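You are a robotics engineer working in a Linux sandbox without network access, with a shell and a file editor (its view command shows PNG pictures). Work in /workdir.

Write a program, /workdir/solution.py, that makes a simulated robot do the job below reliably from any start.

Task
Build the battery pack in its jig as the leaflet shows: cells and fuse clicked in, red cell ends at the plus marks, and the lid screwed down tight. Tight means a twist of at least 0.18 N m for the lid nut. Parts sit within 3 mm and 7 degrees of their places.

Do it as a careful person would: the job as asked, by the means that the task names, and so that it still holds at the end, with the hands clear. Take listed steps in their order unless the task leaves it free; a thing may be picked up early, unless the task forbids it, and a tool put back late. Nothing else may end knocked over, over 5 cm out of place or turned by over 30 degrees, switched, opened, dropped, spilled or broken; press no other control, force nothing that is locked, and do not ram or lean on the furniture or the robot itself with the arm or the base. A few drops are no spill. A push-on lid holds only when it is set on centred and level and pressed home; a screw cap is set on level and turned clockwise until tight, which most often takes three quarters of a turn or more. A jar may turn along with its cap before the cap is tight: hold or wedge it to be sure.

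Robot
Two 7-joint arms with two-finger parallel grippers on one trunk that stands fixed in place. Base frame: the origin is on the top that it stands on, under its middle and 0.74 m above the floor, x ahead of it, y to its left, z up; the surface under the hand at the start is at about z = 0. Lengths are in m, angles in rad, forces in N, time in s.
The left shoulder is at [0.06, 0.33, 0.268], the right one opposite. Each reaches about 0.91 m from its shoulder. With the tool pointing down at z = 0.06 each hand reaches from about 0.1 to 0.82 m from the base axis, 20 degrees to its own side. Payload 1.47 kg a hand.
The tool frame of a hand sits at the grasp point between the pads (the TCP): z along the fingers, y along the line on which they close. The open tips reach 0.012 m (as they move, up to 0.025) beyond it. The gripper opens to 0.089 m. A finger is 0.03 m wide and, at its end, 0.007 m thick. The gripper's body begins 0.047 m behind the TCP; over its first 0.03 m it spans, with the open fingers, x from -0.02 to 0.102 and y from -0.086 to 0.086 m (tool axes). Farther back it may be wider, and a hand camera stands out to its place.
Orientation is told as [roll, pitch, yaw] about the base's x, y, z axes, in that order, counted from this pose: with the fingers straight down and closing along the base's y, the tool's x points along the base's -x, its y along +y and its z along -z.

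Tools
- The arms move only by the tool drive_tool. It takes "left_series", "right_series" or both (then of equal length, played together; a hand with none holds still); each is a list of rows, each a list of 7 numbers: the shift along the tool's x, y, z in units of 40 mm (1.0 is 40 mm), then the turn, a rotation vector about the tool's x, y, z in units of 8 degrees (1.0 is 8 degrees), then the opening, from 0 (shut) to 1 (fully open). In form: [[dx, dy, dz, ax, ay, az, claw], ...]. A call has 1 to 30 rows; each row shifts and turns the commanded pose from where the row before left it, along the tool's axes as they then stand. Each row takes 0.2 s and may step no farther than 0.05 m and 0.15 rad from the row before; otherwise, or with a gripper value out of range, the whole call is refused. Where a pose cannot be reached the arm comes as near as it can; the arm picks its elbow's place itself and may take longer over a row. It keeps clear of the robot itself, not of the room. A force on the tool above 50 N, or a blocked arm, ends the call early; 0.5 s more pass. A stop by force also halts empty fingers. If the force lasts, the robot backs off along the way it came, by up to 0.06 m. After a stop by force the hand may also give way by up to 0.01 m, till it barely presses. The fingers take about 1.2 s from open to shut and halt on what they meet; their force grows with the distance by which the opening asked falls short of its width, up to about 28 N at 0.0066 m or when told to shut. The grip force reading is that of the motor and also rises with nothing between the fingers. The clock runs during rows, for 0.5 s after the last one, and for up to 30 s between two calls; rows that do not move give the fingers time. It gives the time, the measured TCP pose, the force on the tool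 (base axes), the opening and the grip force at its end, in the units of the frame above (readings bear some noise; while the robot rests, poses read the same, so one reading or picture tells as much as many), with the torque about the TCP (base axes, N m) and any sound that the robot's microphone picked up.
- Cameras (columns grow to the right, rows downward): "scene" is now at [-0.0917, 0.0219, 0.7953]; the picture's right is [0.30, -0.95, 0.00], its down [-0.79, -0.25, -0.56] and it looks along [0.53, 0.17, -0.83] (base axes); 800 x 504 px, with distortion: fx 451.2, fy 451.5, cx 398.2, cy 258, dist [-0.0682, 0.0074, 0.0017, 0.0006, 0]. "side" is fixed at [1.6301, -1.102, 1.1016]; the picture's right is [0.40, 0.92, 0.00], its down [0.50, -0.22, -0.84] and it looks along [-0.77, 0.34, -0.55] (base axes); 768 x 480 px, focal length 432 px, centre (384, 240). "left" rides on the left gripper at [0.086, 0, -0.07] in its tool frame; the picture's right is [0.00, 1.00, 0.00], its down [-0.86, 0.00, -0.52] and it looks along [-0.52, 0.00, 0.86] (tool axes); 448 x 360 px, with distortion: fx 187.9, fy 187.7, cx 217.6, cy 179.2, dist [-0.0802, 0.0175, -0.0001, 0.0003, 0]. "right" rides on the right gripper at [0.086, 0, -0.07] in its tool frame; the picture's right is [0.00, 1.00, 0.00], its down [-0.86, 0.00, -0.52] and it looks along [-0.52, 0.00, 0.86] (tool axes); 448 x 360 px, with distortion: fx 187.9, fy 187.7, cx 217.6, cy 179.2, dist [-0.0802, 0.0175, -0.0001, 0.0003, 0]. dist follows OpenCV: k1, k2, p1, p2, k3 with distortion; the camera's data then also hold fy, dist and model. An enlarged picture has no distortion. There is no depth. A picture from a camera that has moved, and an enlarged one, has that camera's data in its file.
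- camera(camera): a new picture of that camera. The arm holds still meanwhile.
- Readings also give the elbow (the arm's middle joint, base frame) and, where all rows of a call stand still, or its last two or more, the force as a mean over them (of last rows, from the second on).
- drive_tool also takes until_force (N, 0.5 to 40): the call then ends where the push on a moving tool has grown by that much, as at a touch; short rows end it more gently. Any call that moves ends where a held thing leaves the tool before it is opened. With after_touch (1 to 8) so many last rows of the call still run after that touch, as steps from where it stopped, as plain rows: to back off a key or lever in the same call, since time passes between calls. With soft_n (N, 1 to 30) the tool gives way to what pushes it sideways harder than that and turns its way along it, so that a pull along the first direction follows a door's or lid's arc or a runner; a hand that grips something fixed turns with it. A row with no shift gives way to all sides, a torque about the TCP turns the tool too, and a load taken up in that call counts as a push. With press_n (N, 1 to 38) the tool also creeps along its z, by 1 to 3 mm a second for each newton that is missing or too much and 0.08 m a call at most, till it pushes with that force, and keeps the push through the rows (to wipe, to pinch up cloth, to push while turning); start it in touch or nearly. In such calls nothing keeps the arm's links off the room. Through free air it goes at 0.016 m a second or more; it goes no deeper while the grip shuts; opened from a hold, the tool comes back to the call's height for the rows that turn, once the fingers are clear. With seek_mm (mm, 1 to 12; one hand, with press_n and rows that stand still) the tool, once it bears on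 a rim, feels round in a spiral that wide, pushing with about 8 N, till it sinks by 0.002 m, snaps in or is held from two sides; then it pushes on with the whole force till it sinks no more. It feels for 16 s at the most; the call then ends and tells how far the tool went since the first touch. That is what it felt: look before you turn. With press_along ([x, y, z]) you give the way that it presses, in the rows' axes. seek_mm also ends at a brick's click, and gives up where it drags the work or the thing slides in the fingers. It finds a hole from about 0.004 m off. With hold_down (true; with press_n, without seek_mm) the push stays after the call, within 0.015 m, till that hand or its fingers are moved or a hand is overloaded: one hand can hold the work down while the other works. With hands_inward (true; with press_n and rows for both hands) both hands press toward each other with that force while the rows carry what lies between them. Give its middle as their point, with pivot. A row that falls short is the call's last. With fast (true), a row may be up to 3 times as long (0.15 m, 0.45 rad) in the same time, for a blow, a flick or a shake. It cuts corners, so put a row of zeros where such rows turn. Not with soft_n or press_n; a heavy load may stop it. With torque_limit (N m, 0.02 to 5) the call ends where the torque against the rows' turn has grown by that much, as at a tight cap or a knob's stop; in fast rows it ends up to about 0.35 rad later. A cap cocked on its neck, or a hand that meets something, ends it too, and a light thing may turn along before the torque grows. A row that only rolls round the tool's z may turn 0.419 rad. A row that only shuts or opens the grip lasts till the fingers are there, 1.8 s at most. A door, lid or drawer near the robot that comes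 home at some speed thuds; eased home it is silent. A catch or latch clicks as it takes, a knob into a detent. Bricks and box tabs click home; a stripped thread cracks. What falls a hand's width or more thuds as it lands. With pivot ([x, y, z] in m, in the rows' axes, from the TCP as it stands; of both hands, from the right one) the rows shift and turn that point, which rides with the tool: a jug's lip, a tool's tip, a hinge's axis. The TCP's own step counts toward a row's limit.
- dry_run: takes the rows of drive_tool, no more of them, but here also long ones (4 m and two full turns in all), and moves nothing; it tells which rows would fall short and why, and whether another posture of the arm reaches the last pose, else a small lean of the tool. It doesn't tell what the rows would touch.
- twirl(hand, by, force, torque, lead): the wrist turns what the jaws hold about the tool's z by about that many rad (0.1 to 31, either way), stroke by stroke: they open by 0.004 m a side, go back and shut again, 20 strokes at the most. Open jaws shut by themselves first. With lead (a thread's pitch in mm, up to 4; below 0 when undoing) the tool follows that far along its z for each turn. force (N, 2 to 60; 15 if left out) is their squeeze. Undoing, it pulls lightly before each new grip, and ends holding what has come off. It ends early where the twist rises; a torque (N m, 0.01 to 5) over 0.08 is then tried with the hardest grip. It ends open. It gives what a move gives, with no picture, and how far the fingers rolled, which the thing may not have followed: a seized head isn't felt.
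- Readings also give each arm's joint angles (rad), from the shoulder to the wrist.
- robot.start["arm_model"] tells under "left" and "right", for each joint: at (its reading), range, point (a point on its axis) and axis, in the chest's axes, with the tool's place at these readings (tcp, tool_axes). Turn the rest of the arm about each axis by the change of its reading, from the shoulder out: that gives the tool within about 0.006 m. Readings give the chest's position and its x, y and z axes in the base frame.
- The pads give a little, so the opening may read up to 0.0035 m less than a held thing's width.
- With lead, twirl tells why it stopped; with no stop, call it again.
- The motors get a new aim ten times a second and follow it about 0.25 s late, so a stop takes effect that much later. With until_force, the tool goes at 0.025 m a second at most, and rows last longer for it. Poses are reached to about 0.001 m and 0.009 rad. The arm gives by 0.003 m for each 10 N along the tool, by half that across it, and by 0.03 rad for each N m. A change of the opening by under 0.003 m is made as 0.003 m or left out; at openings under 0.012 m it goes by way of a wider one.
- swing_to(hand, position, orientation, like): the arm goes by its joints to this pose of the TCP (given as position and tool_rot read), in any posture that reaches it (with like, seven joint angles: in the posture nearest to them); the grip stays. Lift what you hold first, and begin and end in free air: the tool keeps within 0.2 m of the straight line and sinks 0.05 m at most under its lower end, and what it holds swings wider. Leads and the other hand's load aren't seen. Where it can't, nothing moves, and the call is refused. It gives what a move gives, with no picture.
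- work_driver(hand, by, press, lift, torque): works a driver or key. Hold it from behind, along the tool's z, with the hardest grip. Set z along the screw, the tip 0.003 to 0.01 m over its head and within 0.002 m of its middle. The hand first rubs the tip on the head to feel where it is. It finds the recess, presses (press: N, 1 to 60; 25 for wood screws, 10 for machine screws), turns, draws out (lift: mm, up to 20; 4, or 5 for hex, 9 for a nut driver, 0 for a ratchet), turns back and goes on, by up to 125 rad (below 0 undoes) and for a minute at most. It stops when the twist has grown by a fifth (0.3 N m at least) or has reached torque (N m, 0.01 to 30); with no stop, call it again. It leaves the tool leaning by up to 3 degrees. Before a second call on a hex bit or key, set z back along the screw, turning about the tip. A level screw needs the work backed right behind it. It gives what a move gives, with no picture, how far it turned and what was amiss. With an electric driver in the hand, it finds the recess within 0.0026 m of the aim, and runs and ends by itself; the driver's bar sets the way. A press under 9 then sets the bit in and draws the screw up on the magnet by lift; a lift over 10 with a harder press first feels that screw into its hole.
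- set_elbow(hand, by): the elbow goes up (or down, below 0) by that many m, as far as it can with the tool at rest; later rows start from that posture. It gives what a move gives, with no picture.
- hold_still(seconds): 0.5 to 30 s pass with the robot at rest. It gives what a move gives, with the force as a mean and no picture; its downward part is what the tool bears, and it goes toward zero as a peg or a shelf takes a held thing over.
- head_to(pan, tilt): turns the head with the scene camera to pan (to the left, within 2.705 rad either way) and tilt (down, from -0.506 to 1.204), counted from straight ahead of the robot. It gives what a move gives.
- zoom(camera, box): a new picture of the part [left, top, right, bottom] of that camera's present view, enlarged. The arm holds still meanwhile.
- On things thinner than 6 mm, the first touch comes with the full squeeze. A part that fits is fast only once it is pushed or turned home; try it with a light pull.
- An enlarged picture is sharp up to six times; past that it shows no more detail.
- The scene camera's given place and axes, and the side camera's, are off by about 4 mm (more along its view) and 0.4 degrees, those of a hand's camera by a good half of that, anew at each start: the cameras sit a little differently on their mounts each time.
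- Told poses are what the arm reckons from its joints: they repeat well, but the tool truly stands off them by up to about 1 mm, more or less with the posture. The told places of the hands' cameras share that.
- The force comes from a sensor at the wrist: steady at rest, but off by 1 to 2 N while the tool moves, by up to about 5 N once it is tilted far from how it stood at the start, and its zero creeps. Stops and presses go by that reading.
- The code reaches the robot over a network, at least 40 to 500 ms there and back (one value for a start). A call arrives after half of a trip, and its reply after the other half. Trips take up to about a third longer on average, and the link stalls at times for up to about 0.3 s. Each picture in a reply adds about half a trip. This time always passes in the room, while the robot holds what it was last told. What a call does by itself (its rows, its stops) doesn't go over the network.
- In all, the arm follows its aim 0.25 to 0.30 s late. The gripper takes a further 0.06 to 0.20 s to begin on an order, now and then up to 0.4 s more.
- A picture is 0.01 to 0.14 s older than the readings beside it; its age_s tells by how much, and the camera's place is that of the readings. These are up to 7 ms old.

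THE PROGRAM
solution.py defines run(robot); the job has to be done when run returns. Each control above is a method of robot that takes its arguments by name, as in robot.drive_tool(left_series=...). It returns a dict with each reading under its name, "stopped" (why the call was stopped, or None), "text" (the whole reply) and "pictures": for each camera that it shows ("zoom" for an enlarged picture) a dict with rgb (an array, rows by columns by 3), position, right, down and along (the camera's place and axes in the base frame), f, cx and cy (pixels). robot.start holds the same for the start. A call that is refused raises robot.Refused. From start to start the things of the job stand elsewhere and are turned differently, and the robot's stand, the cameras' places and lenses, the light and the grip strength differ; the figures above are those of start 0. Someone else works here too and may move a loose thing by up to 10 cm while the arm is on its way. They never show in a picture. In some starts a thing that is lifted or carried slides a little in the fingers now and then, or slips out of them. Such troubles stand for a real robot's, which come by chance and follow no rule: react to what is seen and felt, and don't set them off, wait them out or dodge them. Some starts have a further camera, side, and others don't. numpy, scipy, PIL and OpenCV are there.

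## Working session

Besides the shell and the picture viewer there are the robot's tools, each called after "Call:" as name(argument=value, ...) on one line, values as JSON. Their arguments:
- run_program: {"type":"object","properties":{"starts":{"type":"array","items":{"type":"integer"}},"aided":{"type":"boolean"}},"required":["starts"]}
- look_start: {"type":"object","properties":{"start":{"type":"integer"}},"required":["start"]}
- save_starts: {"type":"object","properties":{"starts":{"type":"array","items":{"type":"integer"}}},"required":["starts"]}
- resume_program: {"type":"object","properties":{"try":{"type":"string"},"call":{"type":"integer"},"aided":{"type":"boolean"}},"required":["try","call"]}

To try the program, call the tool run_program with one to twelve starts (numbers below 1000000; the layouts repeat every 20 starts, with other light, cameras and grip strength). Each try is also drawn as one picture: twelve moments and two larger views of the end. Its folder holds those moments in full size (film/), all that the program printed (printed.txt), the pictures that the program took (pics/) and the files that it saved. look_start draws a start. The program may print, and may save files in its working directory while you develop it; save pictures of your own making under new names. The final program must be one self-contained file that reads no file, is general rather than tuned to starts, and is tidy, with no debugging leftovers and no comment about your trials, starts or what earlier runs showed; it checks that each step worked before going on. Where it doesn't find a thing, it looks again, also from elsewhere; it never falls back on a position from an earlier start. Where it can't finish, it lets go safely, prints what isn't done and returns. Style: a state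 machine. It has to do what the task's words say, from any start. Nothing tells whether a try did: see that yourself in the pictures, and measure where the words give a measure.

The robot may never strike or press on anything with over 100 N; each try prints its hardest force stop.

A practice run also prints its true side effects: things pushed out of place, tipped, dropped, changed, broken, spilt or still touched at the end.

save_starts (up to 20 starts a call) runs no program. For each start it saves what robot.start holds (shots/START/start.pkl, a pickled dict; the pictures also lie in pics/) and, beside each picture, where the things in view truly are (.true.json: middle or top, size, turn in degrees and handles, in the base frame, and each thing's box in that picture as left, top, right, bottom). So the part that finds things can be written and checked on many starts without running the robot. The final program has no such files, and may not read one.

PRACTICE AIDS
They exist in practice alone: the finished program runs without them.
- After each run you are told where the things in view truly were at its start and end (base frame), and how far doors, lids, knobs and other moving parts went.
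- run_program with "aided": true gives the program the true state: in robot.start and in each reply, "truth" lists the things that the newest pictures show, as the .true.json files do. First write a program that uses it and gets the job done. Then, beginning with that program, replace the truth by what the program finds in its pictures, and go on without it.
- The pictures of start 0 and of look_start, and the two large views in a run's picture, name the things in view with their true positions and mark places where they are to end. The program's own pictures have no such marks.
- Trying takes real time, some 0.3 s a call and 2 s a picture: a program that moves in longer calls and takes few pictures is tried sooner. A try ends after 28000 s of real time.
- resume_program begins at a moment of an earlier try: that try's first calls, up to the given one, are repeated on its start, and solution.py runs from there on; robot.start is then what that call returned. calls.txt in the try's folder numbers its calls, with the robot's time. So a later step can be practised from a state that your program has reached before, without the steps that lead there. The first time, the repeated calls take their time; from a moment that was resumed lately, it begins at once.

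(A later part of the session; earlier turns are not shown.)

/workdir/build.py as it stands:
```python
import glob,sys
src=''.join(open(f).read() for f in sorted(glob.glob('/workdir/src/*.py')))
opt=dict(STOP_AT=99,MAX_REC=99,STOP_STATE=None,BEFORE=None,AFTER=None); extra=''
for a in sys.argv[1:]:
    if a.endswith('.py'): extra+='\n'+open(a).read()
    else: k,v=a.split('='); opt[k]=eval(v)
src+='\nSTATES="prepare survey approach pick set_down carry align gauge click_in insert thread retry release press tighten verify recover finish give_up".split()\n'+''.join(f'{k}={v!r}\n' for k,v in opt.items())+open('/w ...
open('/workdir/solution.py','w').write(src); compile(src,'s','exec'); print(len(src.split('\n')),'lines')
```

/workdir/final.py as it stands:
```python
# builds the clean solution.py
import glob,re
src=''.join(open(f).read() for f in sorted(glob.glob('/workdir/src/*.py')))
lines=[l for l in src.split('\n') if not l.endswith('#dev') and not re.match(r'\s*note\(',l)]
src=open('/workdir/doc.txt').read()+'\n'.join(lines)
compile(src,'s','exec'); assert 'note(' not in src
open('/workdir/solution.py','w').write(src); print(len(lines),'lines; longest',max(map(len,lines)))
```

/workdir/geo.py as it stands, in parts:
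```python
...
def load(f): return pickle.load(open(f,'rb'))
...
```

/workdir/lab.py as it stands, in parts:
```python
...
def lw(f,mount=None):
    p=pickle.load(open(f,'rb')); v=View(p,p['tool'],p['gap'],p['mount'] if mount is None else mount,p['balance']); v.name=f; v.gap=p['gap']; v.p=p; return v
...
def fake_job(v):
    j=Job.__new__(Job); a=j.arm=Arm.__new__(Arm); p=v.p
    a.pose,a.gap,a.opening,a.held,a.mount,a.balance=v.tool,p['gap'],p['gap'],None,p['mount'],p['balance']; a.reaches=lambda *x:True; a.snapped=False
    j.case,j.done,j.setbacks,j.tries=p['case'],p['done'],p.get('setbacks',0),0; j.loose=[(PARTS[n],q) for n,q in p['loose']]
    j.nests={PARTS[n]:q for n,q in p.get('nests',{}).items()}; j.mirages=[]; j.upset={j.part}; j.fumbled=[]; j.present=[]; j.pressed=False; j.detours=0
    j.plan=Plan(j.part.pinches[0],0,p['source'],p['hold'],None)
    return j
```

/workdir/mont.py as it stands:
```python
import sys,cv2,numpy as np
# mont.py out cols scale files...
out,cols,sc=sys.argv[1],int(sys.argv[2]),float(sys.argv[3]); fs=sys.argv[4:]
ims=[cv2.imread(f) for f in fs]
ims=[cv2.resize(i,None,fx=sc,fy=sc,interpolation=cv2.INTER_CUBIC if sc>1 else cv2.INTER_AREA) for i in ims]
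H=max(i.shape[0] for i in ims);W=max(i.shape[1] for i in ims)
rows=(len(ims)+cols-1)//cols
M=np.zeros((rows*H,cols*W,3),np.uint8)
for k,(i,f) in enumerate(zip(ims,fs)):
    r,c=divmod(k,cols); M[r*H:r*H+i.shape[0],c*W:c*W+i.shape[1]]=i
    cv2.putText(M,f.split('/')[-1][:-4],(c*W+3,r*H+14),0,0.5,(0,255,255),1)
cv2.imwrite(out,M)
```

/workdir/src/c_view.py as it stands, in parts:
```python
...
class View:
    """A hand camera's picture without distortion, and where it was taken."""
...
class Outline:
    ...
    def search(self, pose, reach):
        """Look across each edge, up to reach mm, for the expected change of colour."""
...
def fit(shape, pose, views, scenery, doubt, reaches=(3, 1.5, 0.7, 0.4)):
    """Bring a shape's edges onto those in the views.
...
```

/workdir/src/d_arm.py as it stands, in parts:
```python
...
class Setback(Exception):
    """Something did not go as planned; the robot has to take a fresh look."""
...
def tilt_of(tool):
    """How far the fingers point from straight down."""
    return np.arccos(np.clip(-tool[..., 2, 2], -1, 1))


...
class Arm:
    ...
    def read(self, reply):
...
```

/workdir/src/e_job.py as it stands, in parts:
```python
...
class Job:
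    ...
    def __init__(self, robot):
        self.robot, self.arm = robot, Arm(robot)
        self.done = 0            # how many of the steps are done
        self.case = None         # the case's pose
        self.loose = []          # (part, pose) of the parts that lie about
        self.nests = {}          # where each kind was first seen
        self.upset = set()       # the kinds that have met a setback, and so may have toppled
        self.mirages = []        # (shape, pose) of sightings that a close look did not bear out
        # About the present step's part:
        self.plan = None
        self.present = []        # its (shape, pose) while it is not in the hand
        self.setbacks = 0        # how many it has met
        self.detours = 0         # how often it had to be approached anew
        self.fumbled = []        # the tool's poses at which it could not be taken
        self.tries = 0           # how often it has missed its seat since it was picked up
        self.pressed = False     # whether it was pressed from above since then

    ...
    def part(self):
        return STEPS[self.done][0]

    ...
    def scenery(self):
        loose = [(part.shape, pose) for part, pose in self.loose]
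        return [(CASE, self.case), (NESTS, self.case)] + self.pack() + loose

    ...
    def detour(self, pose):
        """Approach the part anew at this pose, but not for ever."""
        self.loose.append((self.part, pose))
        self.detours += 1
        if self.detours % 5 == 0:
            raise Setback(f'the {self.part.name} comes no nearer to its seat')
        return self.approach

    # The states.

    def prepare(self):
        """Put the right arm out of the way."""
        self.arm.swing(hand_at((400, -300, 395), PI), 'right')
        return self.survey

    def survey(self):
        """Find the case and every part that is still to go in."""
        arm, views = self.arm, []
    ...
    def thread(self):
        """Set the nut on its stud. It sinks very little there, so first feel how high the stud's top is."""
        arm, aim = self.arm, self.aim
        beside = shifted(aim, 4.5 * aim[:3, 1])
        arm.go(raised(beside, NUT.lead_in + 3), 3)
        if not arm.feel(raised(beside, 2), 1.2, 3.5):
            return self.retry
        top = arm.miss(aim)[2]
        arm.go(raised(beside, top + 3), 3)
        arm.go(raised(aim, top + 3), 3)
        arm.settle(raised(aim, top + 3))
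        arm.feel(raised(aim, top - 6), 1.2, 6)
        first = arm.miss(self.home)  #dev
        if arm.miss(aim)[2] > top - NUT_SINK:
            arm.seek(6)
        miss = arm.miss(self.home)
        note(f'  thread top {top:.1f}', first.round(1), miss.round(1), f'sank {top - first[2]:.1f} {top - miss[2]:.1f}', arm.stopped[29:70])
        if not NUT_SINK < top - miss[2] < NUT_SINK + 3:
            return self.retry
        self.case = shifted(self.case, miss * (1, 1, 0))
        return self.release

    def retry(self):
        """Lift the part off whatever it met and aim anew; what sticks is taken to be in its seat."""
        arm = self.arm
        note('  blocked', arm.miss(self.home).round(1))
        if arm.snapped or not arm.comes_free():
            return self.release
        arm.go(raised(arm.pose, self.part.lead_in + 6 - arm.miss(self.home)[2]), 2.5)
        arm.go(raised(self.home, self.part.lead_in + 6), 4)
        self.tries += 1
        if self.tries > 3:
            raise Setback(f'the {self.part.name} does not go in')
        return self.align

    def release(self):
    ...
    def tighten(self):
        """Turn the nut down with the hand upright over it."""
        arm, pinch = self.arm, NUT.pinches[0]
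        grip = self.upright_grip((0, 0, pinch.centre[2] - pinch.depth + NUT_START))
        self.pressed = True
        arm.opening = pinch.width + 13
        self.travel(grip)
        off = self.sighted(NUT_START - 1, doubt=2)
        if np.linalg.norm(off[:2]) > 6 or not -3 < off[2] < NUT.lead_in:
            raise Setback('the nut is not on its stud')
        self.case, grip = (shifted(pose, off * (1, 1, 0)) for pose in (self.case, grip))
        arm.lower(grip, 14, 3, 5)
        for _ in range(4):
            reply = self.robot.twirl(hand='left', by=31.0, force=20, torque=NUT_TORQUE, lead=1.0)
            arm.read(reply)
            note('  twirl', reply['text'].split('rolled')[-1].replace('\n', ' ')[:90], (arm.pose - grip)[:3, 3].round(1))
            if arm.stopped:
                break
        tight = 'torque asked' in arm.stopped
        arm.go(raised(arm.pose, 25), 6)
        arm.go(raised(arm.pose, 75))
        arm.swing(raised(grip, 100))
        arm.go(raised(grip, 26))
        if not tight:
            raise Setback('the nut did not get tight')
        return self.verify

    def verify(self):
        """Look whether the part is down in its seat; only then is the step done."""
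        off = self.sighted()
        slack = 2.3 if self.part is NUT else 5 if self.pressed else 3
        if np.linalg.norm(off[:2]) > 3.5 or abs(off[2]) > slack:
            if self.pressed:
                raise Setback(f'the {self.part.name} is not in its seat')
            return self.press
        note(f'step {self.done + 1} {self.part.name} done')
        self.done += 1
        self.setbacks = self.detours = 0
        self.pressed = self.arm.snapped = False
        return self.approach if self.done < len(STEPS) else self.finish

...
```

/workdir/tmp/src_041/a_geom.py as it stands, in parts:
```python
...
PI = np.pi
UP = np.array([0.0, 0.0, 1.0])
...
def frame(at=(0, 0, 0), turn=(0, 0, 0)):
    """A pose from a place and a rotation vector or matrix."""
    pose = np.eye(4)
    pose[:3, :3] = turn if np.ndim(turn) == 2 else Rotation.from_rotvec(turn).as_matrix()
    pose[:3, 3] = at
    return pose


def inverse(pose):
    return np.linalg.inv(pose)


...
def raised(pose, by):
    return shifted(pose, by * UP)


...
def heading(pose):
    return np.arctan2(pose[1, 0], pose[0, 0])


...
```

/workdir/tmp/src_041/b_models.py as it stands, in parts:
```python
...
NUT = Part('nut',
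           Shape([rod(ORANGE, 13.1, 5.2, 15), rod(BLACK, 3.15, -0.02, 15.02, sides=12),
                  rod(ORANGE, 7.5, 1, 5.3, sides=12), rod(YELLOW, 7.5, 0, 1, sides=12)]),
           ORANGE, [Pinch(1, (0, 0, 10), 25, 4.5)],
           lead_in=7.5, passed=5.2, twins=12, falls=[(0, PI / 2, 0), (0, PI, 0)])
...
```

```bash
cd /workdir && grep -h "thread\|TRUTH\|injected\|blocked\|pull\|stands\|done\|!!" runs/044_start42/log.txt | sed 's/  */ /g; s/the force on the tool.*/F/; s/it sank and bears.*/SANK/' | cut -c1-120
```

```text
 pull -0.20
 thread top 5.3 [-1. -0.3 3.2] [-1. -0.3 3.2] sank 2.1 2.1 F
 TRUTH [0.301, 0.185, 0.049] 0 [0.042, 0.057] [ 0. -0.5 0.1]
 injected [ 0.1 1.1 -1.3]
 thread top 6.2 [ 0.3 -0. 6.3] [-1.8 -1.6 4.2] sank -0.1 2.0 SANK
 TRUTH [0.301, 0.185, 0.049] 0 [0.042, 0.057] [1. 0.1 0.8]
 injected [ 2.5 -0.5 -0.3]
 thread top 5.6 [-0.6 0.1 5.4] [-2.7 0.1 3.3] sank 0.2 2.3 SANK
 TRUTH [0.301, 0.185, 0.049] 0 [0.042, 0.057] [0.8 0.3 0.4]
 injected [ 1.8 -0.2 0.2]
 thread top 5.5 [ 0.5 -0.3 5.5] [-2.4 0.1 3.1] sank 0.0 2.4 SANK
 TRUTH [0.301, 0.185, 0.049] 0 [0.042, 0.057] [ 0.6 -0.7 0.4]
 injected [-2.6 0.6 0.1]
 thread top 5.5 [ 0.5 -0.4 3.3] [ 0.5 -0.4 3.3] sank 2.2 2.2 F
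 TRUTH [0.3, 0.185, 0.049] 0 [0.042, 0.057] [ 1.4 -0.4 -0.9]
 stands [ 0.5 -0.2 3.2] share 0.80
 stands [-0. -0.5 -0.7] share 0.80
step 13 nut done
 pull -0.40
 thread top 5.4 [ 0.4 -0.4 3.4] [ 0.4 -0.4 3.4] sank 2.0 2.0 F
 TRUTH [0.652, 0.116, 0.049] 0 [0.042, 0.057] [0.3 0.5 1. ]
 injected [-1. 0.7 -0.7]
 thread top 6.5 [ 0.6 -0.1 4.9] [ 0.6 -0.1 4.9] sank 1.6 1.6 F
 TRUTH [0.652, 0.117, 0.049] 0 [0.042, 0.057] [0.4 0.5 0.6]
 injected [-0.3 -0.9 -0.3]
 thread top 6.2 [0.4 0. 3.9] [0.4 0. 3.9] sank 2.3 2.3 F
 TRUTH [0.652, 0.116, 0.049] 0 [0.042, 0.057] [0. 0.6 0.7]
 injected [-1.7 -0.6 0.9]
 thread top 4.9 [ 0.7 -0.2 4.8] [1.9 0.4 2.3] sank 0.0 2.6 SANK
 TRUTH [0.652, 0.116, 0.049] 0 [0.042, 0.057] [-0.1 0.3 0.7]
 injected [-1.2 -0. 1.7]
 blocked [ 0.2 -5.6 4.1]
 pull -0.20
 thread top 5.6 [-2.1 -0. 5.5] [-0.1 -0.3 3.4] sank 0.1 2.2 SANK
 TRUTH [0.652, 0.116, 0.049] 0 [0.042, 0.057] [0.6 0.3 0.9]
 stands [0.9 0.2 3.4] share 0.68
 stands [-0.1 0. -0.3] share 0.72
step 14 nut done
 pull -0.30
 thread top 6.0 [0.5 0.1 3.6] [0.5 0.1 3.6] sank 2.4 2.4 
 TRUTH [0.652, 0.185, 0.049] 0 [0.042, 0.057] [-1.1 0.8 5. ]
 injected [2.6 0.5 0.1]
 thread top 5.4 [ 0.1 -0.3 5.5] [-2.3 -1.2 3.4] sank -0.1 2.0 SANK
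 TRUTH [0.652, 0.184, 0.049] 0 [0.042, 0.057] [1.4 0.2 0.8]
 injected [-1.2 -0.8 1.7]
 thread top 4.0 [ 0.3 -0.5 3.7] [1.1 1.1 1.6] sank 0.2 2.3 SANK
 TRUTH [0.651, 0.185, 0.049] 0 [0.042, 0.057] [0.8 0.4 0.8]
 injected [ 0.1 -0.9 0.4]
 thread top 5.1 [0.5 0.2 2.7] [0.5 0.2 2.7] sank 2.4 2.4 F
 TRUTH [0.652, 0.185, 0.049] 0 [0.042, 0.057] [1.1 0.4 0.3]
 injected [1.5 0.3 1.5]
 thread top 4.3 [ 0.4 -0.9 4.3] [-2.1 -0.9 1.8] sank -0.0 2.5 SANK
 TRUTH [0.652, 0.185, 0.049] 0 [0.042, 0.057] [ 1.2 -1. 0.6]
 stands [-0.2 0.4 2.2] share 0.71
 stands [-0. -0.1 -1.8] share 0.76
step 15 nut done
 pull -0.10
 thread top 6.1 [ 0.5 -0. 4.2] [ 0.5 -0. 4.2] sank 1.8 1.8 F
 TRUTH [0.3, 0.117, 0.049] 0 [0.042, 0.057] [0.3 0.6 0.6]
 injected [-2.6 0.1 -0.1]
 thread top 5.8 [0.4 0. 4.8] [ 1.5 -0.2 4.3] sank 1.0 1.5 
 TRUTH [0.301, 0.117, 0.049] 0 [0.042, 0.057] [-1.1 -5.5 6.9]
 injected [-2.5 0.3 1.3]
 thread top 4.5 [-0.1 -0.6 4.4] [ 0.2 -0.6 2.2] sank 0.1 2.3 SANK
 TRUTH [0.299, 0.117, 0.049] 0 [0.042, 0.057] [ 0.7 -0.3 0.8]
 injected [ 0.5 -0.6 1.2]
 thread top 4.2 [-0.4 -0.1 4. ] [-2.4 1. 2. ] sank 0.2 2.2 SANK
 TRUTH [0.299, 0.117, 0.049] 0 [0.042, 0.057] [ 0.1 -0.2 0.6]
 injected [0.1 0. 0.9]
 thread top 4.3 [0.4 0.1 4.2] [-2. 1. 2.1] sank 0.1 2.2 SANK
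 TRUTH [0.299, 0.117, 0.049] 0 [0.042, 0.057] [0.3 1.6 0.7]
 stands [ 0. -0.3 2.1] share 0.79
 stands [-0.3 -0.1 -1.9] share 0.84
step 16 nut done
```

```bash
cd /workdir && sed -i 's/if not arm.feel(raised(beside, 2), 1.2, 3.5):/if not arm.feel(beside, 1.2, 3.5):/' src/e_job.py && cat > tmp/x_nut2.py <<'EOF'
def BEFORE(job):
    job.done = 12; job.state_name = 'x'; job.upset = {NUT}; job.setbacks = 1
EOF
python3 build.py STOP_AT=13 MAX_REC=4 tmp/x_nut2.py
```

```text
1545 lines
```

Call:
resume_program(try="041_start40", call=689, aided=false)

```text
start 40: the program ran to its end; ended at 1432 s after 170 calls; force stops 0; side effects: none; picture: runs/045_start40/film.png
truly, at the start (base frame, m): protection board middle [0.232, 0.105, 0.023], turned 180.0 degrees; output module middle [0.213, 0.185, 0.019], turned -180.0 degrees; battery case lid middle [0.487, 0.3, 0.031], turned -180.0 degrees; pack cell middle [0.747, 0.334, 0.017], turned -90.0 degrees; pack cell middle [0.747, 0.297, 0.017], turned 90.0 degrees; pack cell middle [0.747, 0.26, 0.017], turned 90.0 degrees; pack cell middle [0.747, 0.223, 0.017], turned -90.0 degrees; pack cell middle [0.747, 0.186, 0.017], turned 90.0 degrees; pack cell middle [0.747, 0.149, 0.017], turned -90.0 degrees; pack cell middle [0.747, 0.112, 0.017], turned -90.0 degrees; pack cell middle [0.747, 0.075, 0.017], turned 90.0 degrees; pack fuse middle [0.167, 0.105, 0.02], turned -180.0 degrees; lid nut middle [0.242, 0.33, 0.016], turned -180.0 degrees; lid nut middle [0.18, 0.33, 0.016], turned -180.0 degrees; lid nut middle [0.242, 0.265, 0.016], turned -180.0 degrees; lid nut middle [0.18, 0.265, 0.016], turned -180.0 degrees
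truly, at the end (base frame, m): protection board middle [0.349, 0.15, 0.024], turned -180.0 degrees; output module middle [0.303, 0.15, 0.023], turned -180.0 degrees; battery case lid middle [0.478, 0.151, 0.05], turned -180.0 degrees; pack cell middle [0.384, 0.15, 0.023], turned 180.0 degrees; pack cell middle [0.417, 0.15, 0.023], turned 180.0 degrees; pack cell middle [0.45, 0.15, 0.023], turned 180.0 degrees; pack cell middle [0.483, 0.15, 0.023], turned -180.0 degrees; pack cell middle [0.549, 0.15, 0.023], turned -180.0 degrees; pack cell middle [0.615, 0.15, 0.023], turned -180.0 degrees; pack cell middle [0.582, 0.15, 0.023], turned -180.0 degrees; pack cell middle [0.516, 0.15, 0.023], turned 180.0 degrees; pack fuse middle [0.32, 0.171, 0.024], turned 180.0 degrees; lid nut middle [0.242, 0.33, 0.016], turned -180.0 degrees; lid nut middle [0.18, 0.33, 0.016], turned -180.0 degrees; lid nut middle [0.301, 0.184, 0.045], turned -129.0 degrees; lid nut middle [0.18, 0.265, 0.016], turned -180.0 degrees
step 13: the nut did not get tight
step 13: the nut is stuck
dev stop
clock 1431.1 calls 170 pictures 28
```

```bash
cd /workdir && grep -v "^  dry\|spot [0-6] " runs/045_start40/log.txt | sed 's/  */ /g' | cut -c1-170; ls runs/045_start40/out/*.jpg | xargs -n1 basename | tr '\n' ' '; python3 mont.py tmp/m.png 4 0.8 $(ls runs/045_start40/out/*.jpg | grep -v survey | head -16)
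```

```text
[survey step 13 t=940 call 1]
 fingers [-2.24 -0.25 6.47] 0.92
 spot 7 score 0.79 share 0.60 at [180.3 267.6 9.7] [ 0. -0. -22.]
 spot 7 score 0.83 share 0.42 at [330.2 202.5 21.6] [-66. 71. 66.]
 spot 7 score 0.81 share 0.21 at [230. 332.3 19. ] [-6. 90. 6.]
 spot 7 score 0.81 share 0.18 at [333.1 217.6 17.3] [ 86. 56. -86.]
 spot 7 score 0.80 share 0.24 at [192. 270. 21.2] [ 122. 11. -122.]
 spot 7 score 0.80 share 0.24 at [190.8 260.9 22. ] [-109. 32. 109.]
 spot 7 score 0.79 share 0.58 at [180.2 332.3 10.7] [ 0. -0. -65.]
 spot 7 score 0.80 share 0.25 at [192.3 329. 22.7] [-119. 17. 119.]
 spot 7 score 0.80 share 0.21 at [253.4 329.2 21.7] [-118. 18. 118.]
 spot 7 score 0.80 share 0.15 at [248.2 322.1 19.4] [-89. 54. 89.]
 spot 7 score 0.79 share 0.22 at [182.2 321.4 20.9] [-76. 65. 76.]
 spot 7 score 0.79 share 0.28 at [167.7 333.8 18.6] [ 1. 90. -1.]
 spot 7 score 0.77 share 0.58 at [242.2 332.6 10.6] [ 0. -0. -177.]
 spot 7 score 0.79 share 0.26 at [242. 344. 21.1] [ 68. 70. -68.]
 spot 7 score 0.79 share 0.22 at [233.5 340.8 19.4] [ 33. 85. -33.]
 spot 7 score 0.79 share 0.24 at [252.4 338.2 20.5] [ 112. 27. -112.]
 spot 7 score 0.78 share 0.19 at [245.5 322.6 20.4] [-82. 60. 82.]
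 spot 7 score 0.78 share 0.22 at [237.2 322.2 21. ] [-50. 80. 50.]
 spot 7 score 0.69 share 0.17 at [327.8 217.4 13.3] [ 53. 78. -53.]
 spot 7 score 0.66 share 0.22 at [336.2 217.8 18.4] [ 86. 57. -86.]
 spot 7 score 0.63 share 0.18 at [324. 216. 18.8] [ 48. 80. -48.]
 spot 7 score 0.60 share 0.37 at [327.1 202.9 15.4] [-67. 71. 67.]
 spot 7 score 0.51 share 0.11 at [336.7 203. 13.5] [-102. 41. 102.]
 rivals [ 0. -0. -22.] 0.60 0.00; [-0. -0. 68.] 0.60 0.00; [ -0. 0. 158.] 0.60 0.00;
 rivals [ 0. -0. 28.] 0.58 0.00; [ -0. -0. 118.] 0.58 0.00; [ 0. 0. -152.] 0.58 0.00;
 rivals [ -0. -0. -76.] 0.58 0.00; [-0. -0. 14.] 0.58 0.00; [ -0. 0. 104.] 0.58 0.00;
 rivals [-66. 71. 66.] 0.42 0.00;
[approach step 13 t=958 call 16]
 plan to [302. 186. 39.] pinch 0 open 37 hold [-13.1 0. 2.3] z [-0.03 -0.41 -0.91] [-0.91 -0.01 -0.41]
 spot 7 score 0.69 share 0.32 at [330.7 210.6 10.5] [ 0. -0. -81.]
 spot 7 score 0.69 share 0.34 at [330.7 210.3 10.2] [ 0. -0. -66.]
 spot 7 score 0.69 share 0.32 at [330.7 210.7 10.6] [-0. -0. 81.]
 spot 7 score 0.68 share 0.20 at [329.4 210. 7.7] [ -0. -0. -40.]
 spot 7 score 0.68 share 0.34 at [330.7 210.5 10.5] [ 0. -0. -118.]
 spot 7 score 0.80 share 0.20 at [332. 230.9 20.5] [ 73. 67. -73.]
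 spot 7 score 0.80 share 0.19 at [338.2 218.9 20.5] [ 100. 42. -100.]
 spot 7 score 0.79 share 0.20 at [331.9 230.7 20.3] [ 72. 67. -72.]
 spot 7 score 0.74 share 0.15 at [339.7 228.3 21.1] [ 105. 37. -105.]
 spot 7 score 0.74 share 0.20 at [332.1 230.9 20.5] [ 73. 67. -73.]
 rivals [-67. 71. 67.] 0.62 0.00; [ 0. -0. -66.] 0.32 -0.55; [ -0. -0. 114.] 0.32 -0.55;
 plan to [302. 186. 39.] pinch 0 open 37 hold [-3.9 0. 7.3] z [-0.05 -0.91 -0.41] [-0.41 -0. -0.91]
 picked [0.7 0.8 0.4] gap 24.0 q [ 2. -1.1 -2.5 2.2 -2.7 -0.8 0.6]
 pull -0.10
 weighs -0.10
 held [ -0.7 0. -0.7 -17. 0. ] share 0.51
 case [ 1.8 -1.8 0.2 1.3] share 0.42
 thread top 5.6 [-0.8 0.3 3.3] [-0.8 0.3 3.3] sank 2.3 2.3 the force on the tool changed by as much
 stands [-0.4 -0.1 3.2] share 0.77
 twirl : 18.413 strokes: 7 [ 0.5 0.8 -4.6]
 twirl : 3.176 strokes: 7 [-1.3 -0.2 -5.5]
 twirl : 0.035 strokes: 5 stopped: the arm has no room for the strokes [-1.6 -0.2 -5.7]
 !! tighten Setback('the nut did not get tight') call 91 [302. 185. 100.]
[recover step 13 t=1246 call 91]
[survey step 13 t=1251 call 94]
 spot 7 score 0.82 share 0.55 at [179.7 332.1 9.7] [ 0. 0. -93.]
 spot 7 score 0.84 share 0.31 at [167.2 269.6 15.4] [ 11. 90. -11.]
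 spot 7 score 0.83 share 0.27 at [167.6 270.1 16.3] [ 12. 89. -12.]
 spot 7 score 0.80 share 0.20 at [187.8 274.6 17.9] [ 103. 39. -103.]
 spot 7 score 0.80 share 0.17 at [230.9 334.9 20.5] [ 11. 90. -11.]
 spot 7 score 0.80 share 0.18 at [253.3 329.1 20.6] [-119. 16. 119.]
 spot 7 score 0.79 share 0.50 at [241.8 332.1 9.7] [ 0. 0. -120.]
 spot 7 score 0.80 share 0.20 at [251.6 339. 19.8] [ 108. 33. -108.]
 spot 7 score 0.80 share 0.20 at [192.1 265.4 20.9] [-124. 7. 124.]
 spot 7 score 0.80 share 0.18 at [244. 343.6 20. ] [ 78. 63. -78.]
 spot 7 score 0.80 share 0.31 at [168. 262.7 16.8] [-18. 89. 18.]
 spot 7 score 0.80 share 0.15 at [235.6 322.2 20.2] [-45. 81. 45.]
 spot 7 score 0.79 share 0.60 at [179.8 267.2 9.1] [ -0. -0. -23.]
 spot 7 score 0.80 share 0.29 at [168.1 262.4 17. ] [-19. 88. 19.]
 spot 7 score 0.79 share 0.24 at [174.9 255.8 18.2] [-53. 78. 53.]
 spot 7 score 0.79 share 0.23 at [312.3 185.5 49.6] [-127. 1. 127.]
 spot 7 score 0.79 share 0.20 at [309.4 194. 50.2] [ 101. 42. -101.]
 spot 7 score 0.79 share 0.17 at [171.9 277.1 17.1] [ 45. 82. -45.]
 spot 7 score 0.76 share 0.57 at [301.1 185.6 39.3] [-0. -0. 50.]
 spot 7 score 0.79 share 0.17 at [290.1 188.3 48.8] [ 12. 89. -12.]
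 spot 7 score 0.78 share 0.21 at [309.1 176.4 48.8] [-98. 44. 98.]
 spot 7 score 0.77 share 0.18 at [301.5 197.4 49. ] [ 71. 68. -71.]
 spot 7 score 0.77 share 0.44 at [298.6 178. 42.6] [-31. 45. 75.]
 spot 7 score 0.77 share 0.19 at [309.6 189.4 48.7] [ 114. 25. -114.]
 rivals [ 0. 0. -93.] 0.54 0.00; [ 0. -0. -3.] 0.54 0.00; [ 0. -0. 87.] 0.54 0.00;
 rivals [ 0. -0. -120.] 0.50 0.00; [ 0. -0. -31.] 0.50 -0.00; [-0. -0. 59.] 0.50 -0.00;
 rivals [-0. -0. 77.] 0.59 0.00; [ -0. -0. 167.] 0.59 0.00; [ 0. -0. -103.] 0.59 0.00;
 rivals [-0. -0. 52.] 0.58 0.00; [ -0. -0. 142.] 0.58 0.00; [ 0. -0. -128.] 0.58 0.00;
[approach step 13 t=1269 call 108]
 plan to [301. 186. 38.] pinch 0 open 37 hold [0. 0. 5.5] z [ 0. 0. -1.] [-0. -0. -1.]
 spot 7 score 0.74 share 0.81 at [301. 183.8 38.5] [ 0. -0. 170.]
 rivals [ 0. -0. 169.] 0.82 0.00; [ 0. 0. -101.] 0.82 0.00; [ 0. 0. -11.] 0.82 0.00;
 plan to [301. 186. 38.] pinch 0 open 37 hold [-0. 0. 5.5] z [ 0. 0. -1.] [ 0. 0. -1.]
 picked [ 0.3 -0.1 0.3] gap 26.0 q [ 1.1 -0.4 -0.6 2.9 -0.4 0.6 0.1]
 pull -6.30
 !! pick Setback('the nut is stuck') call 130 [301. 183. 98.]
[recover step 13 t=1330 call 130]
[survey step 13 t=1335 call 133]
 spot 7 score 0.78 share 0.59 at [180.8 267.4 11.1] [ -0. 0. 133.]
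 spot 7 score 0.80 share 0.22 at [193.4 266.3 25. ] [ 127. 0. -127.]
 spot 7 score 0.80 share 0.24 at [193.3 266.4 24.2] [-127. 1. 127.]
 spot 7 score 0.80 share 0.26 at [185.1 321.3 23.2] [-85. 57. 85.]
 spot 7 score 0.80 share 0.27 at [170.7 273.2 20.9] [ 23. 88. -23.]
 spot 7 score 0.80 share 0.26 at [187. 257. 22.8] [-91. 52. 91.]
 spot 7 score 0.78 share 0.56 at [301.1 186.1 41.2] [ 0. 0. -176.]
 spot 7 score 0.80 share 0.23 at [312.4 188.8 51.4] [ 120. 14. -120.]
 spot 7 score 0.80 share 0.18 at [295.3 175.9 51.3] [-46. 81. 46.]
 spot 7 score 0.80 share 0.17 at [290.3 184.5 51.2] [-8. 90. 8.]
 spot 7 score 0.80 share 0.21 at [290.3 191.1 49.8] [ 20. 88. -20.]
 spot 7 score 0.80 share 0.19 at [304.6 174.2 51.4] [-81. 61. 81.]
 spot 7 score 0.77 share 0.57 at [180.8 331.9 12.1] [ -0. 0. 123.]
 spot 7 score 0.80 share 0.24 at [247.8 321.4 23.7] [-89. 54. 89.]
 spot 7 score 0.80 share 0.24 at [192.2 334.7 22.5] [ 120. 15. -120.]
 spot 7 score 0.80 share 0.24 at [185.7 322.7 22.3] [-90. 53. 90.]
 spot 7 score 0.79 share 0.28 at [250.1 323.6 22.8] [-100. 43. 100.]
 spot 7 score 0.79 share 0.19 at [190.9 325.3 22. ] [-108. 33. 108.]
 spot 7 score 0.77 share 0.55 at [242.5 331.7 12.3] [ 0. 0. 162.]
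 spot 7 score 0.78 share 0.25 at [240.1 321. 22.5] [-60. 75. 60.]
 spot 7 score 0.77 share 0.23 at [232.4 338.1 21.8] [ 24. 88. -24.]
 spot 7 score 0.77 share 0.25 at [254.4 330. 23.7] [-124. 6. 124.]
 spot 7 score 0.75 share 0.24 at [242.9 321.2 22.5] [-71. 68. 71.]
 spot 7 score 0.74 share 0.18 at [232.7 324.9 24. ] [-24. 88. 24.]
 rivals [ -0. 0. 128.] 0.62 0.00; [ 0. -0. -142.] 0.62 -0.00; [ 0. -0. -52.] 0.62 -0.00;
 rivals [ 0. 0. -175.] 0.55 0.00; [ 0. -0. -85.] 0.55 0.00; [ 0. -0. 5.] 0.55 0.00;
 rivals [ -0. 0. 131.] 0.57 0.00; [ -0. -0. -139.] 0.57 -0.00; [ -0. -0. -49.] 0.57 -0.00;
 rivals [ 0. 0. 160.] 0.56 0.00; [ -0. 0. -106.] 0.54 -0.02; [ -0. 0. -16.] 0.54 -0.02;
[approach step 13 t=1352 call 147]
 plan to [301. 186. 39.] pinch 0 open 37 hold [0. 0. 5.5] z [-0. 0. -1.] [-0. -0. -1.]
 spot 7 score 0.73 share 0.79 at [300.7 183.8 38.1] [-0. 0. 27.]
 spot 7 score 0.80 share 0.31 at [311.3 190. 49.6] [ 110. 30. -110.]
 spot 7 score 0.79 share 0.08 at [312.6 181.3 39.7] [-122. 10. 122.]
 rivals [-0. 0. 28.] 0.79 0.00; [ -0. 0. 118.] 0.79 0.00; [ -0. -0. -152.] 0.79 0.00;
 stands [ 0.1 -1.9 -1.1] share 0.84
 twirl : 3.508 strokes: 3 stopped: the twist at the wrist rose to the torque asked for [-0.8 0.6 -1.1]
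 stands [ 0.2 0.3 -1.1] share 0.85
step 13 nut done
[approach step 14 t=1431 call 170]
000_s13_survey.jpg 001_s13_survey.jpg 002_s13_survey.jpg 003_s13_survey.jpg 004_s13_survey.jpg 005_s13_survey.jpg 006_s13_approach.jpg 007_s13_approach.jpg 008_s13_align.jpg 009_s13_tighten.jpg 010_s13_survey.jpg 011_s13_survey.jpg 012_s13_survey.jpg 013_s13_survey.jpg 014_s13_survey.jpg 015_s13_survey.jpg 016_s13_approach.jpg 017_s13_approach.jpg 018_s13_survey.jpg 019_s13_survey.jpg 020_s13_survey.jpg 021_s13_survey.jpg 022_s13_survey.jpg 023_s13_survey.jpg 024_s13_approach.jpg 025_s13_approach.jpg 026_s13_tighten.jpg 027_s13_verify.jpg 
```

View /workdir/tmp/m.png

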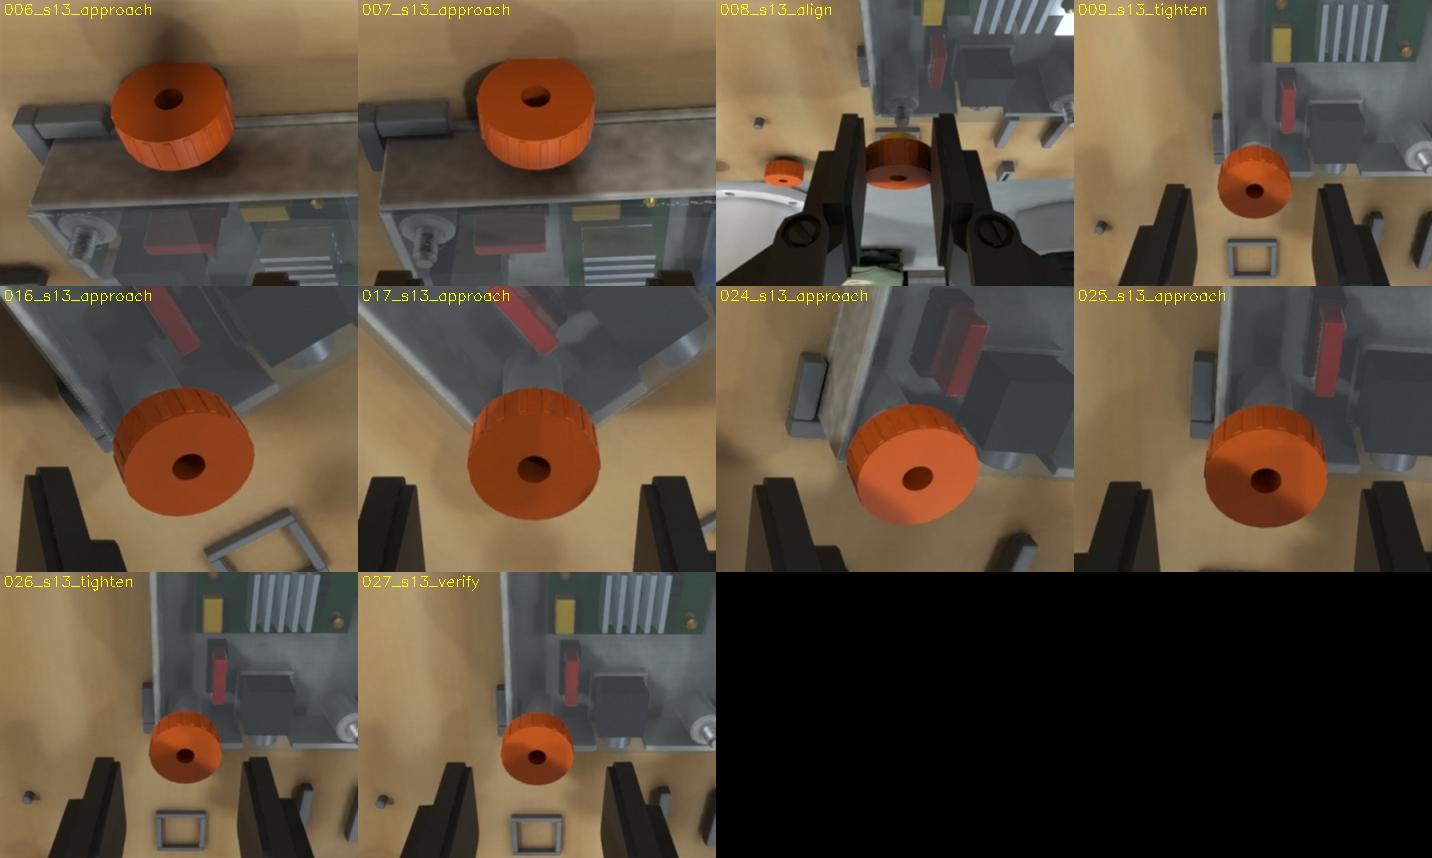

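```bash
cd /workdir && python3 - <<'EOF'
import glob,re,collections
d=collections.defaultdict(list)
for f in glob.glob('runs/035_*/log.txt')+glob.glob('runs/034_*/log.txt')+glob.glob('runs/03[89]_*/log.txt')+glob.glob('runs/04*/log.txt'):
    step=0
    for l in open(f):
        m=re.match(r'\[approach step (\d+)',l)
        if m: step=int(m.group(1))
        if l.startswith('  held'):
            k='cell' if step<=8 else {9:'board',10:'fuse',11:'module',12:'lid'}.get(step,'nut')
            d[k].append(float(l.split('share')[1]))
for k,v in d.items(): v.sort(); print(k,len(v),v[:8],v[len(v)//2])
EOF
cat > t40.py <<'EOF'
exec(open('lab.py').read())
import json
note=lambda *a:None
ref=lw('runs/045_start40/out/008_s13_align.pkl'); j=fake_job(ref)
told=lw('runs/045_start40/out/000_s13_survey.pkl').p['mount']
def from_pic(n,gap):
    f=f'runs/041_start40/pics/{n}_zoom'; p=json.load(open(f+'.json')); p['rgb']=cv2.imread(f+'.png')[:,:,::-1]
    cam=frame(1000*np.array(p['position']),Rotation.from_matrix(np.array([p[k] for k in('right','down','along')]).T).as_matrix())
    return View(p,cam@inverse(told),gap,ref.p['mount'],ref.p['balance'])
for n in (789,808,826,841):
    v=from_pic(n,24.5); held=raised(j.seat,12.5); held=frame(held[:3,3],(heading(v.tool)+PI)*UP)
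    a=fit(NUT.shape,held,[v],j.scenery(),(0.8,0.2,0.8,.003,.02,.003),(5,3,1.5,.7))
    b=fit(NUT.shape,held,[v],j.scenery(),(6,.3,4,.003,.15,.003),(10,6,3,1.5,.7))
    print(n,round(a[1],2),round(b[1],2),np.degrees(tilt_of(v.tool)).round())
vs=[from_pic(n,37) for n in (773,775)]
note=print
print(j.search(NUT,vs,1)[0].round(2))
EOF
python3 t40.py
```

```text
cell 113 [0.64, 0.66, 0.71, 0.71, 0.72, 0.73, 0.74, 0.74] 0.82
board 12 [0.59, 0.69, 0.69, 0.7, 0.71, 0.72, 0.74, 0.74] 0.74
fuse 13 [0.51, 0.68, 0.73, 0.75, 0.76, 0.78, 0.79, 0.81] 0.79
module 13 [0.86, 0.88, 0.88, 0.91, 0.91, 0.91, 0.91, 0.93] 0.91
lid 13 [0.58, 0.64, 0.69, 0.7, 0.71, 0.71, 0.71, 0.72] 0.71
nut 74 [0.46, 0.47, 0.47, 0.47, 0.48, 0.49, 0.49, 0.49] 0.55
789 0.4 0.48 0.0
808 0.28 0.39 2.0
826 0.25 0.33 3.0
841 0.2 0.28 5.0
  spot 7 score 0.70 share 0.34 at [330.4 209.1   9.8] [  0.  -0. -52.]
  spot 7 score 0.70 share 0.33 at [330.4 209.    9.6] [ -0.   0. -80.]
  spot 7 score 0.68 share 0.23 at [330.4 212.9   4.8] [ -0.  -0. -92.]
  spot 7 score 0.68 share 0.35 at [330.4 209.    9.6] [-0. -0. 96.]
  spot 7 score 0.68 share 0.33 at [330.4 209.2   9.8] [-0. -0. 82.]
  spot 7 score 0.81 share 0.21 at [331.5 229.4  19.5] [ 73.  67. -73.]
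  spot 7 score 0.80 share 0.11 at [336.5 216.3  11. ] [ 95.  48. -95.]
  spot 7 score 0.72 share 0.11 at [342.5 230.2  24.6] [ 113.   26. -113.]
  spot 7 score 0.62 share 0.29 at [325.3 198.1  18.7] [-50.  79.  50.]
  spot 7 score 0.50 share 0.64 at [329.6 199.6  19.7] [-67.  71.  67.]
  rivals [-67.  71.  67.] 0.61 0.00;
[[ -0.    -1.     0.06 329.63]
 [  0.     0.06   1.   199.61]
 [ -1.     0.     0.    19.81]
 [  0.     0.     0.     1.  ]]
```

```bash
cd /workdir && python3 - <<'EOF'
p='src/e_job.py'; s=open(p).read()
def rep(a,b):
    global s
    assert s.count(a)==1,(a,s.count(a)); s=s.replace(a,b)
rep('''        self.tries += 1
        if self.tries > 3:
            raise Setback(f'the {self.part.name} does not go in')
        return self.align
''','''        return self.again(self.align, 'does not go in')
''')
rep('''    # The states.
''','''    def again(self, state, fault):
        """Go back to a state for another try, but not for ever."""
        self.tries += 1
        if self.tries > 3:
            raise Setback(f'the {self.part.name} {fault}')
        return state

    # The states.
''')
rep('''        if not tight:
            raise Setback('the nut did not get tight')
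        return self.verify
''','''        return self.verify if tight else self.again(self.tighten, 'does not get tight')
''')
rep("# how often it has missed its seat since it was picked up","# how often a state was tried again since it was picked up")
rep("        self.setbacks = self.detours = 0\n","        self.setbacks = self.detours = self.tries = 0\n")
open(p,'w').write(s)
EOF
sed -n '/    def tighten/,/    def verify/p' src/e_job.py; python3 build.py STOP_AT=13 MAX_REC=4 tmp/x_nut2.py
```

```text
    def tighten(self):
        """Turn the nut down with the hand upright over it."""
        arm, pinch = self.arm, NUT.pinches[0]
        grip = self.upright_grip((0, 0, pinch.centre[2] - pinch.depth + NUT_START))
        self.pressed = True
        arm.opening = pinch.width + 13
        self.travel(grip)
        off = self.sighted(NUT_START - 1, doubt=2)
        if np.linalg.norm(off[:2]) > 6 or not -3 < off[2] < NUT.lead_in:
            raise Setback('the nut is not on its stud')
        self.case, grip = (shifted(pose, off * (1, 1, 0)) for pose in (self.case, grip))
        arm.lower(grip, 14, 3, 5)
        for _ in range(4):
            reply = self.robot.twirl(hand='left', by=31.0, force=20, torque=NUT_TORQUE, lead=1.0)
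            arm.read(reply)
            note('  twirl', reply['text'].split('rolled')[-1].replace('\n', ' ')[:90], (arm.pose - grip)[:3, 3].round(1))
            if arm.stopped:
                break
        tight = 'torque asked' in arm.stopped
        arm.go(raised(arm.pose, 25), 6)
        arm.go(raised(arm.pose, 75))
        arm.swing(raised(grip, 100))
        arm.go(raised(grip, 26))
        return self.verify if tight else self.again(self.tighten, 'does not get tight')

    def verify(self):
1547 lines
```

Call:
resume_program(try="041_start40", call=689, aided=false)

```text
start 40: the program ran to its end; ended at 1223 s after 89 calls; force stops 0; side effects: none; picture: runs/046_start40/film.png
truly, at the start (base frame, m): protection board middle [0.232, 0.105, 0.023], turned 180.0 degrees; output module middle [0.213, 0.185, 0.019], turned -180.0 degrees; battery case lid middle [0.487, 0.3, 0.031], turned -180.0 degrees; pack cell middle [0.747, 0.334, 0.017], turned -90.0 degrees; pack cell middle [0.747, 0.297, 0.017], turned 90.0 degrees; pack cell middle [0.747, 0.26, 0.017], turned 90.0 degrees; pack cell middle [0.747, 0.223, 0.017], turned -90.0 degrees; pack cell middle [0.747, 0.186, 0.017], turned 90.0 degrees; pack cell middle [0.747, 0.149, 0.017], turned -90.0 degrees; pack cell middle [0.747, 0.112, 0.017], turned -90.0 degrees; pack cell middle [0.747, 0.075, 0.017], turned 90.0 degrees; pack fuse middle [0.167, 0.105, 0.02], turned -180.0 degrees; lid nut middle [0.242, 0.33, 0.016], turned -180.0 degrees; lid nut middle [0.18, 0.33, 0.016], turned -180.0 degrees; lid nut middle [0.242, 0.265, 0.016], turned -180.0 degrees; lid nut middle [0.18, 0.265, 0.016], turned -180.0 degrees
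truly, at the end (base frame, m): protection board middle [0.35, 0.15, 0.024], turned -180.0 degrees; output module middle [0.303, 0.15, 0.023], turned -180.0 degrees; battery case lid middle [0.478, 0.15, 0.05], turned -180.0 degrees; pack cell middle [0.385, 0.15, 0.023], turned -180.0 degrees; pack cell middle [0.418, 0.15, 0.023], turned -180.0 degrees; pack cell middle [0.451, 0.15, 0.023], turned 180.0 degrees; pack cell middle [0.483, 0.15, 0.023], turned -180.0 degrees; pack cell middle [0.55, 0.15, 0.023], turned -180.0 degrees; pack cell middle [0.616, 0.15, 0.023], turned -180.0 degrees; pack cell middle [0.583, 0.15, 0.023], turned -180.0 degrees; pack cell middle [0.517, 0.15, 0.023], turned 180.0 degrees; pack fuse middle [0.321, 0.171, 0.024], turned -180.0 degrees; lid nut middle [0.242, 0.33, 0.016], turned 180.0 degrees; lid nut middle [0.18, 0.33, 0.016], turned 180.0 degrees; lid nut middle [0.301, 0.183, 0.045], turned -126.0 degrees; lid nut middle [0.18, 0.265, 0.016], turned 180.0 degrees
dev stop
clock 1222.8 calls 89 pictures 12
```

```bash
cd /workdir && grep -v "^  dry\|spot \|rivals" runs/046_start40/log.txt | sed 's/  */ /g' | cut -c1-150; python3 final.py && cp solution.py tmp/final_c.py && python3 -c "import solution" && diff tmp/final_b.py solution.py; grep -n "note(\|#dev\|open(\|pickle\|truth" solution.py
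```

```text
[survey step 13 t=940 call 1]
 fingers [-2.23 -0.25 6.47] 0.92
[approach step 13 t=958 call 16]
 plan to [302. 186. 38.] pinch 0 open 37 hold [-13.1 -0. 2.3] z [-0.03 -0.41 -0.91] [-0.91 -0.01 -0.41]
 plan to [302. 186. 38.] pinch 0 open 37 hold [0.1 0. 7.3] z [-0.05 -0.91 -0.41] [-0.41 -0. -0.91]
 picked [ 0.1 0.4 -0.1] gap 24.0 q [ 2. -1.1 -2.5 2.2 -2.7 -0.8 0.6]
 pull 0.10
 weighs 0.10
 held [ -0.4 -0. -1.5 -30.3 0. ] share 0.46
 case [ 2.8 -1.6 0.7 -1.2] share 0.48
 thread top 6.0 [-0.3 0.3 4.3] [-0.3 0.3 4.3] sank 1.7 1.7 the force on the tool changed by as much
 stands [-1.8 -0.2 3.1] share 0.83
 twirl : 21.118 strokes: 7 [-0.5 0. -4. ]
 twirl : 3.299 strokes: 7 stopped: the arm has no room for the strokes [-0.4 -0.9 -4.9]
 stands [-1.2 -1. -0.6] share 0.81
 twirl : 0.925 strokes: 2 stopped: the twist at the wrist rose to the torque asked for [ 0.5 -0.1 0.4]
 stands [ 0. 0.2 -1. ] share 0.86
step 13 nut done
[approach step 14 t=1223 call 89]
1458 lines; longest 110
623,624c623,627
< def spot(shape, colour, views, scenery, region, count=1, falls=()):
<     """Find up to count things of a shape that rest in a region and that the scenery does not account for."""
---
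> def spot(shape, colour, views, scenery, region, count=1, falls=(), least=0.8):
>     """Find up to count things of a shape that rest in a region and that the scenery does not account for.
> 
>     A find's merit, for its colours and its edges, has to be over least.
>     """
638c641
<                 if share > 0.2 and merit > 0.8 and not intrudes(others, moved(pose, shape.core)):
---
>                 if share > 0.2 and merit > least and not intrudes(others, moved(pose, shape.core)):
782c785
<         """Feel round for the way down from a rim; tell whether there was one."""
---
>         """Feel round for the way down from a rim."""
784d786
<         return self.snapped or 'sank' in self.stopped
994a997
> NUT_SINK = 1.3           # how far a nut sinks on its stud, at least, before it is turned
1021c1024
<         self.tries = 0           # how often it has missed its seat since it was picked up
---
>         self.tries = 0           # how often a state was tried again since it was picked up
1049a1053,1057
>     @property
>     def aim(self):
>         """Where the tool tries to put the part: at home or, after a miss, a little to one side."""
>         return shifted(self.home, self.seat[:3, 0] * (0, -2, 2)[self.tries % 3])
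> 
1155a1164,1170
>     def again(self, state, fault):
>         """Go back to a state for another try, but not for ever."""
>         self.tries += 1
>         if self.tries > 3:
>             raise Setback(f'the {self.part.name} {fault}')
>         return state
> 
1178c1193,1196
<         cases = spot(pack, {CELL: RED, NUT: BLACK}.get(self.part, BLUE), views, [], TABLE)
---
>         if self.part is NUT:     # the lid dulls the colours under it
>             cases = spot(pack, BLACK, views, [], TABLE, least=0.55)
>         else:
>             cases = spot(pack, RED if self.part is CELL else BLUE, views, [], TABLE)
1282c1300
<         return self.gauge if part is CELL else self.insert
---
>         return {CELL: self.gauge, NUT: self.thread}.get(part, self.insert)
1313,1314c1331
<         arm, part = self.arm, self.part
<         aim = shifted(self.home, self.seat[:3, 0] * (0, -2, 2)[self.tries % 3])
---
>         arm, part, aim = self.arm, self.part, self.aim
1317,1318d1333
<         if part is NUT and arm.miss(self.home)[2] > part.passed:
<             arm.drive(path_between(arm.pose, raised(aim, 2), 1), until_force=5)
1320c1335,1336
<         sank = met > part.passed and arm.seek(28 if part.clicks else 6)
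---
>         if met > part.passed:
>             arm.seek(28 if part.clicks else 6)
1324,1328c1340,1360
<         if part is NUT:
<             caught = 1.5 < miss[2] < (part.lead_in if sank else part.passed + 0.8)
<         else:
<             caught = arm.snapped or miss[2] < part.passed
<         if not caught:
---
>         if not arm.snapped and miss[2] > part.passed:
>             return self.retry
>         self.case = shifted(self.case, miss * (1, 1, 0))
>         return self.release
> 
>     def thread(self):
>         """Set the nut on its stud. It sinks very little there, so first feel how high the stud's top is."""
>         arm, aim = self.arm, self.aim
>         beside = shifted(aim, 4.5 * aim[:3, 1])
>         arm.go(raised(beside, NUT.lead_in + 3), 3)
>         if not arm.feel(beside, 1.2, 3.5):
>             return self.retry
>         top = arm.miss(aim)[2]
>         arm.go(raised(beside, top + 3), 3)
>         arm.go(raised(aim, top + 3), 3)
>         arm.settle(raised(aim, top + 3))
>         arm.feel(raised(aim, top - 6), 1.2, 6)
>         if arm.miss(aim)[2] > top - NUT_SINK:
>             arm.seek(6)
>         miss = arm.miss(self.home)
>         if not NUT_SINK < top - miss[2] < NUT_SINK + 3:
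1340,1343c1372
<         self.tries += 1
<         if self.tries > 3:
<             raise Setback(f'the {self.part.name} does not go in')
<         return self.align
---
>         return self.again(self.align, 'does not go in')
1394,1396c1423
<         if not tight:
<             raise Setback('the nut did not get tight')
<         return self.verify
---
>         return self.verify if tight else self.again(self.tighten, 'does not get tight')
1407c1434
<         self.setbacks = self.detours = 0
---
>         self.setbacks = self.detours = self.tries = 0
```

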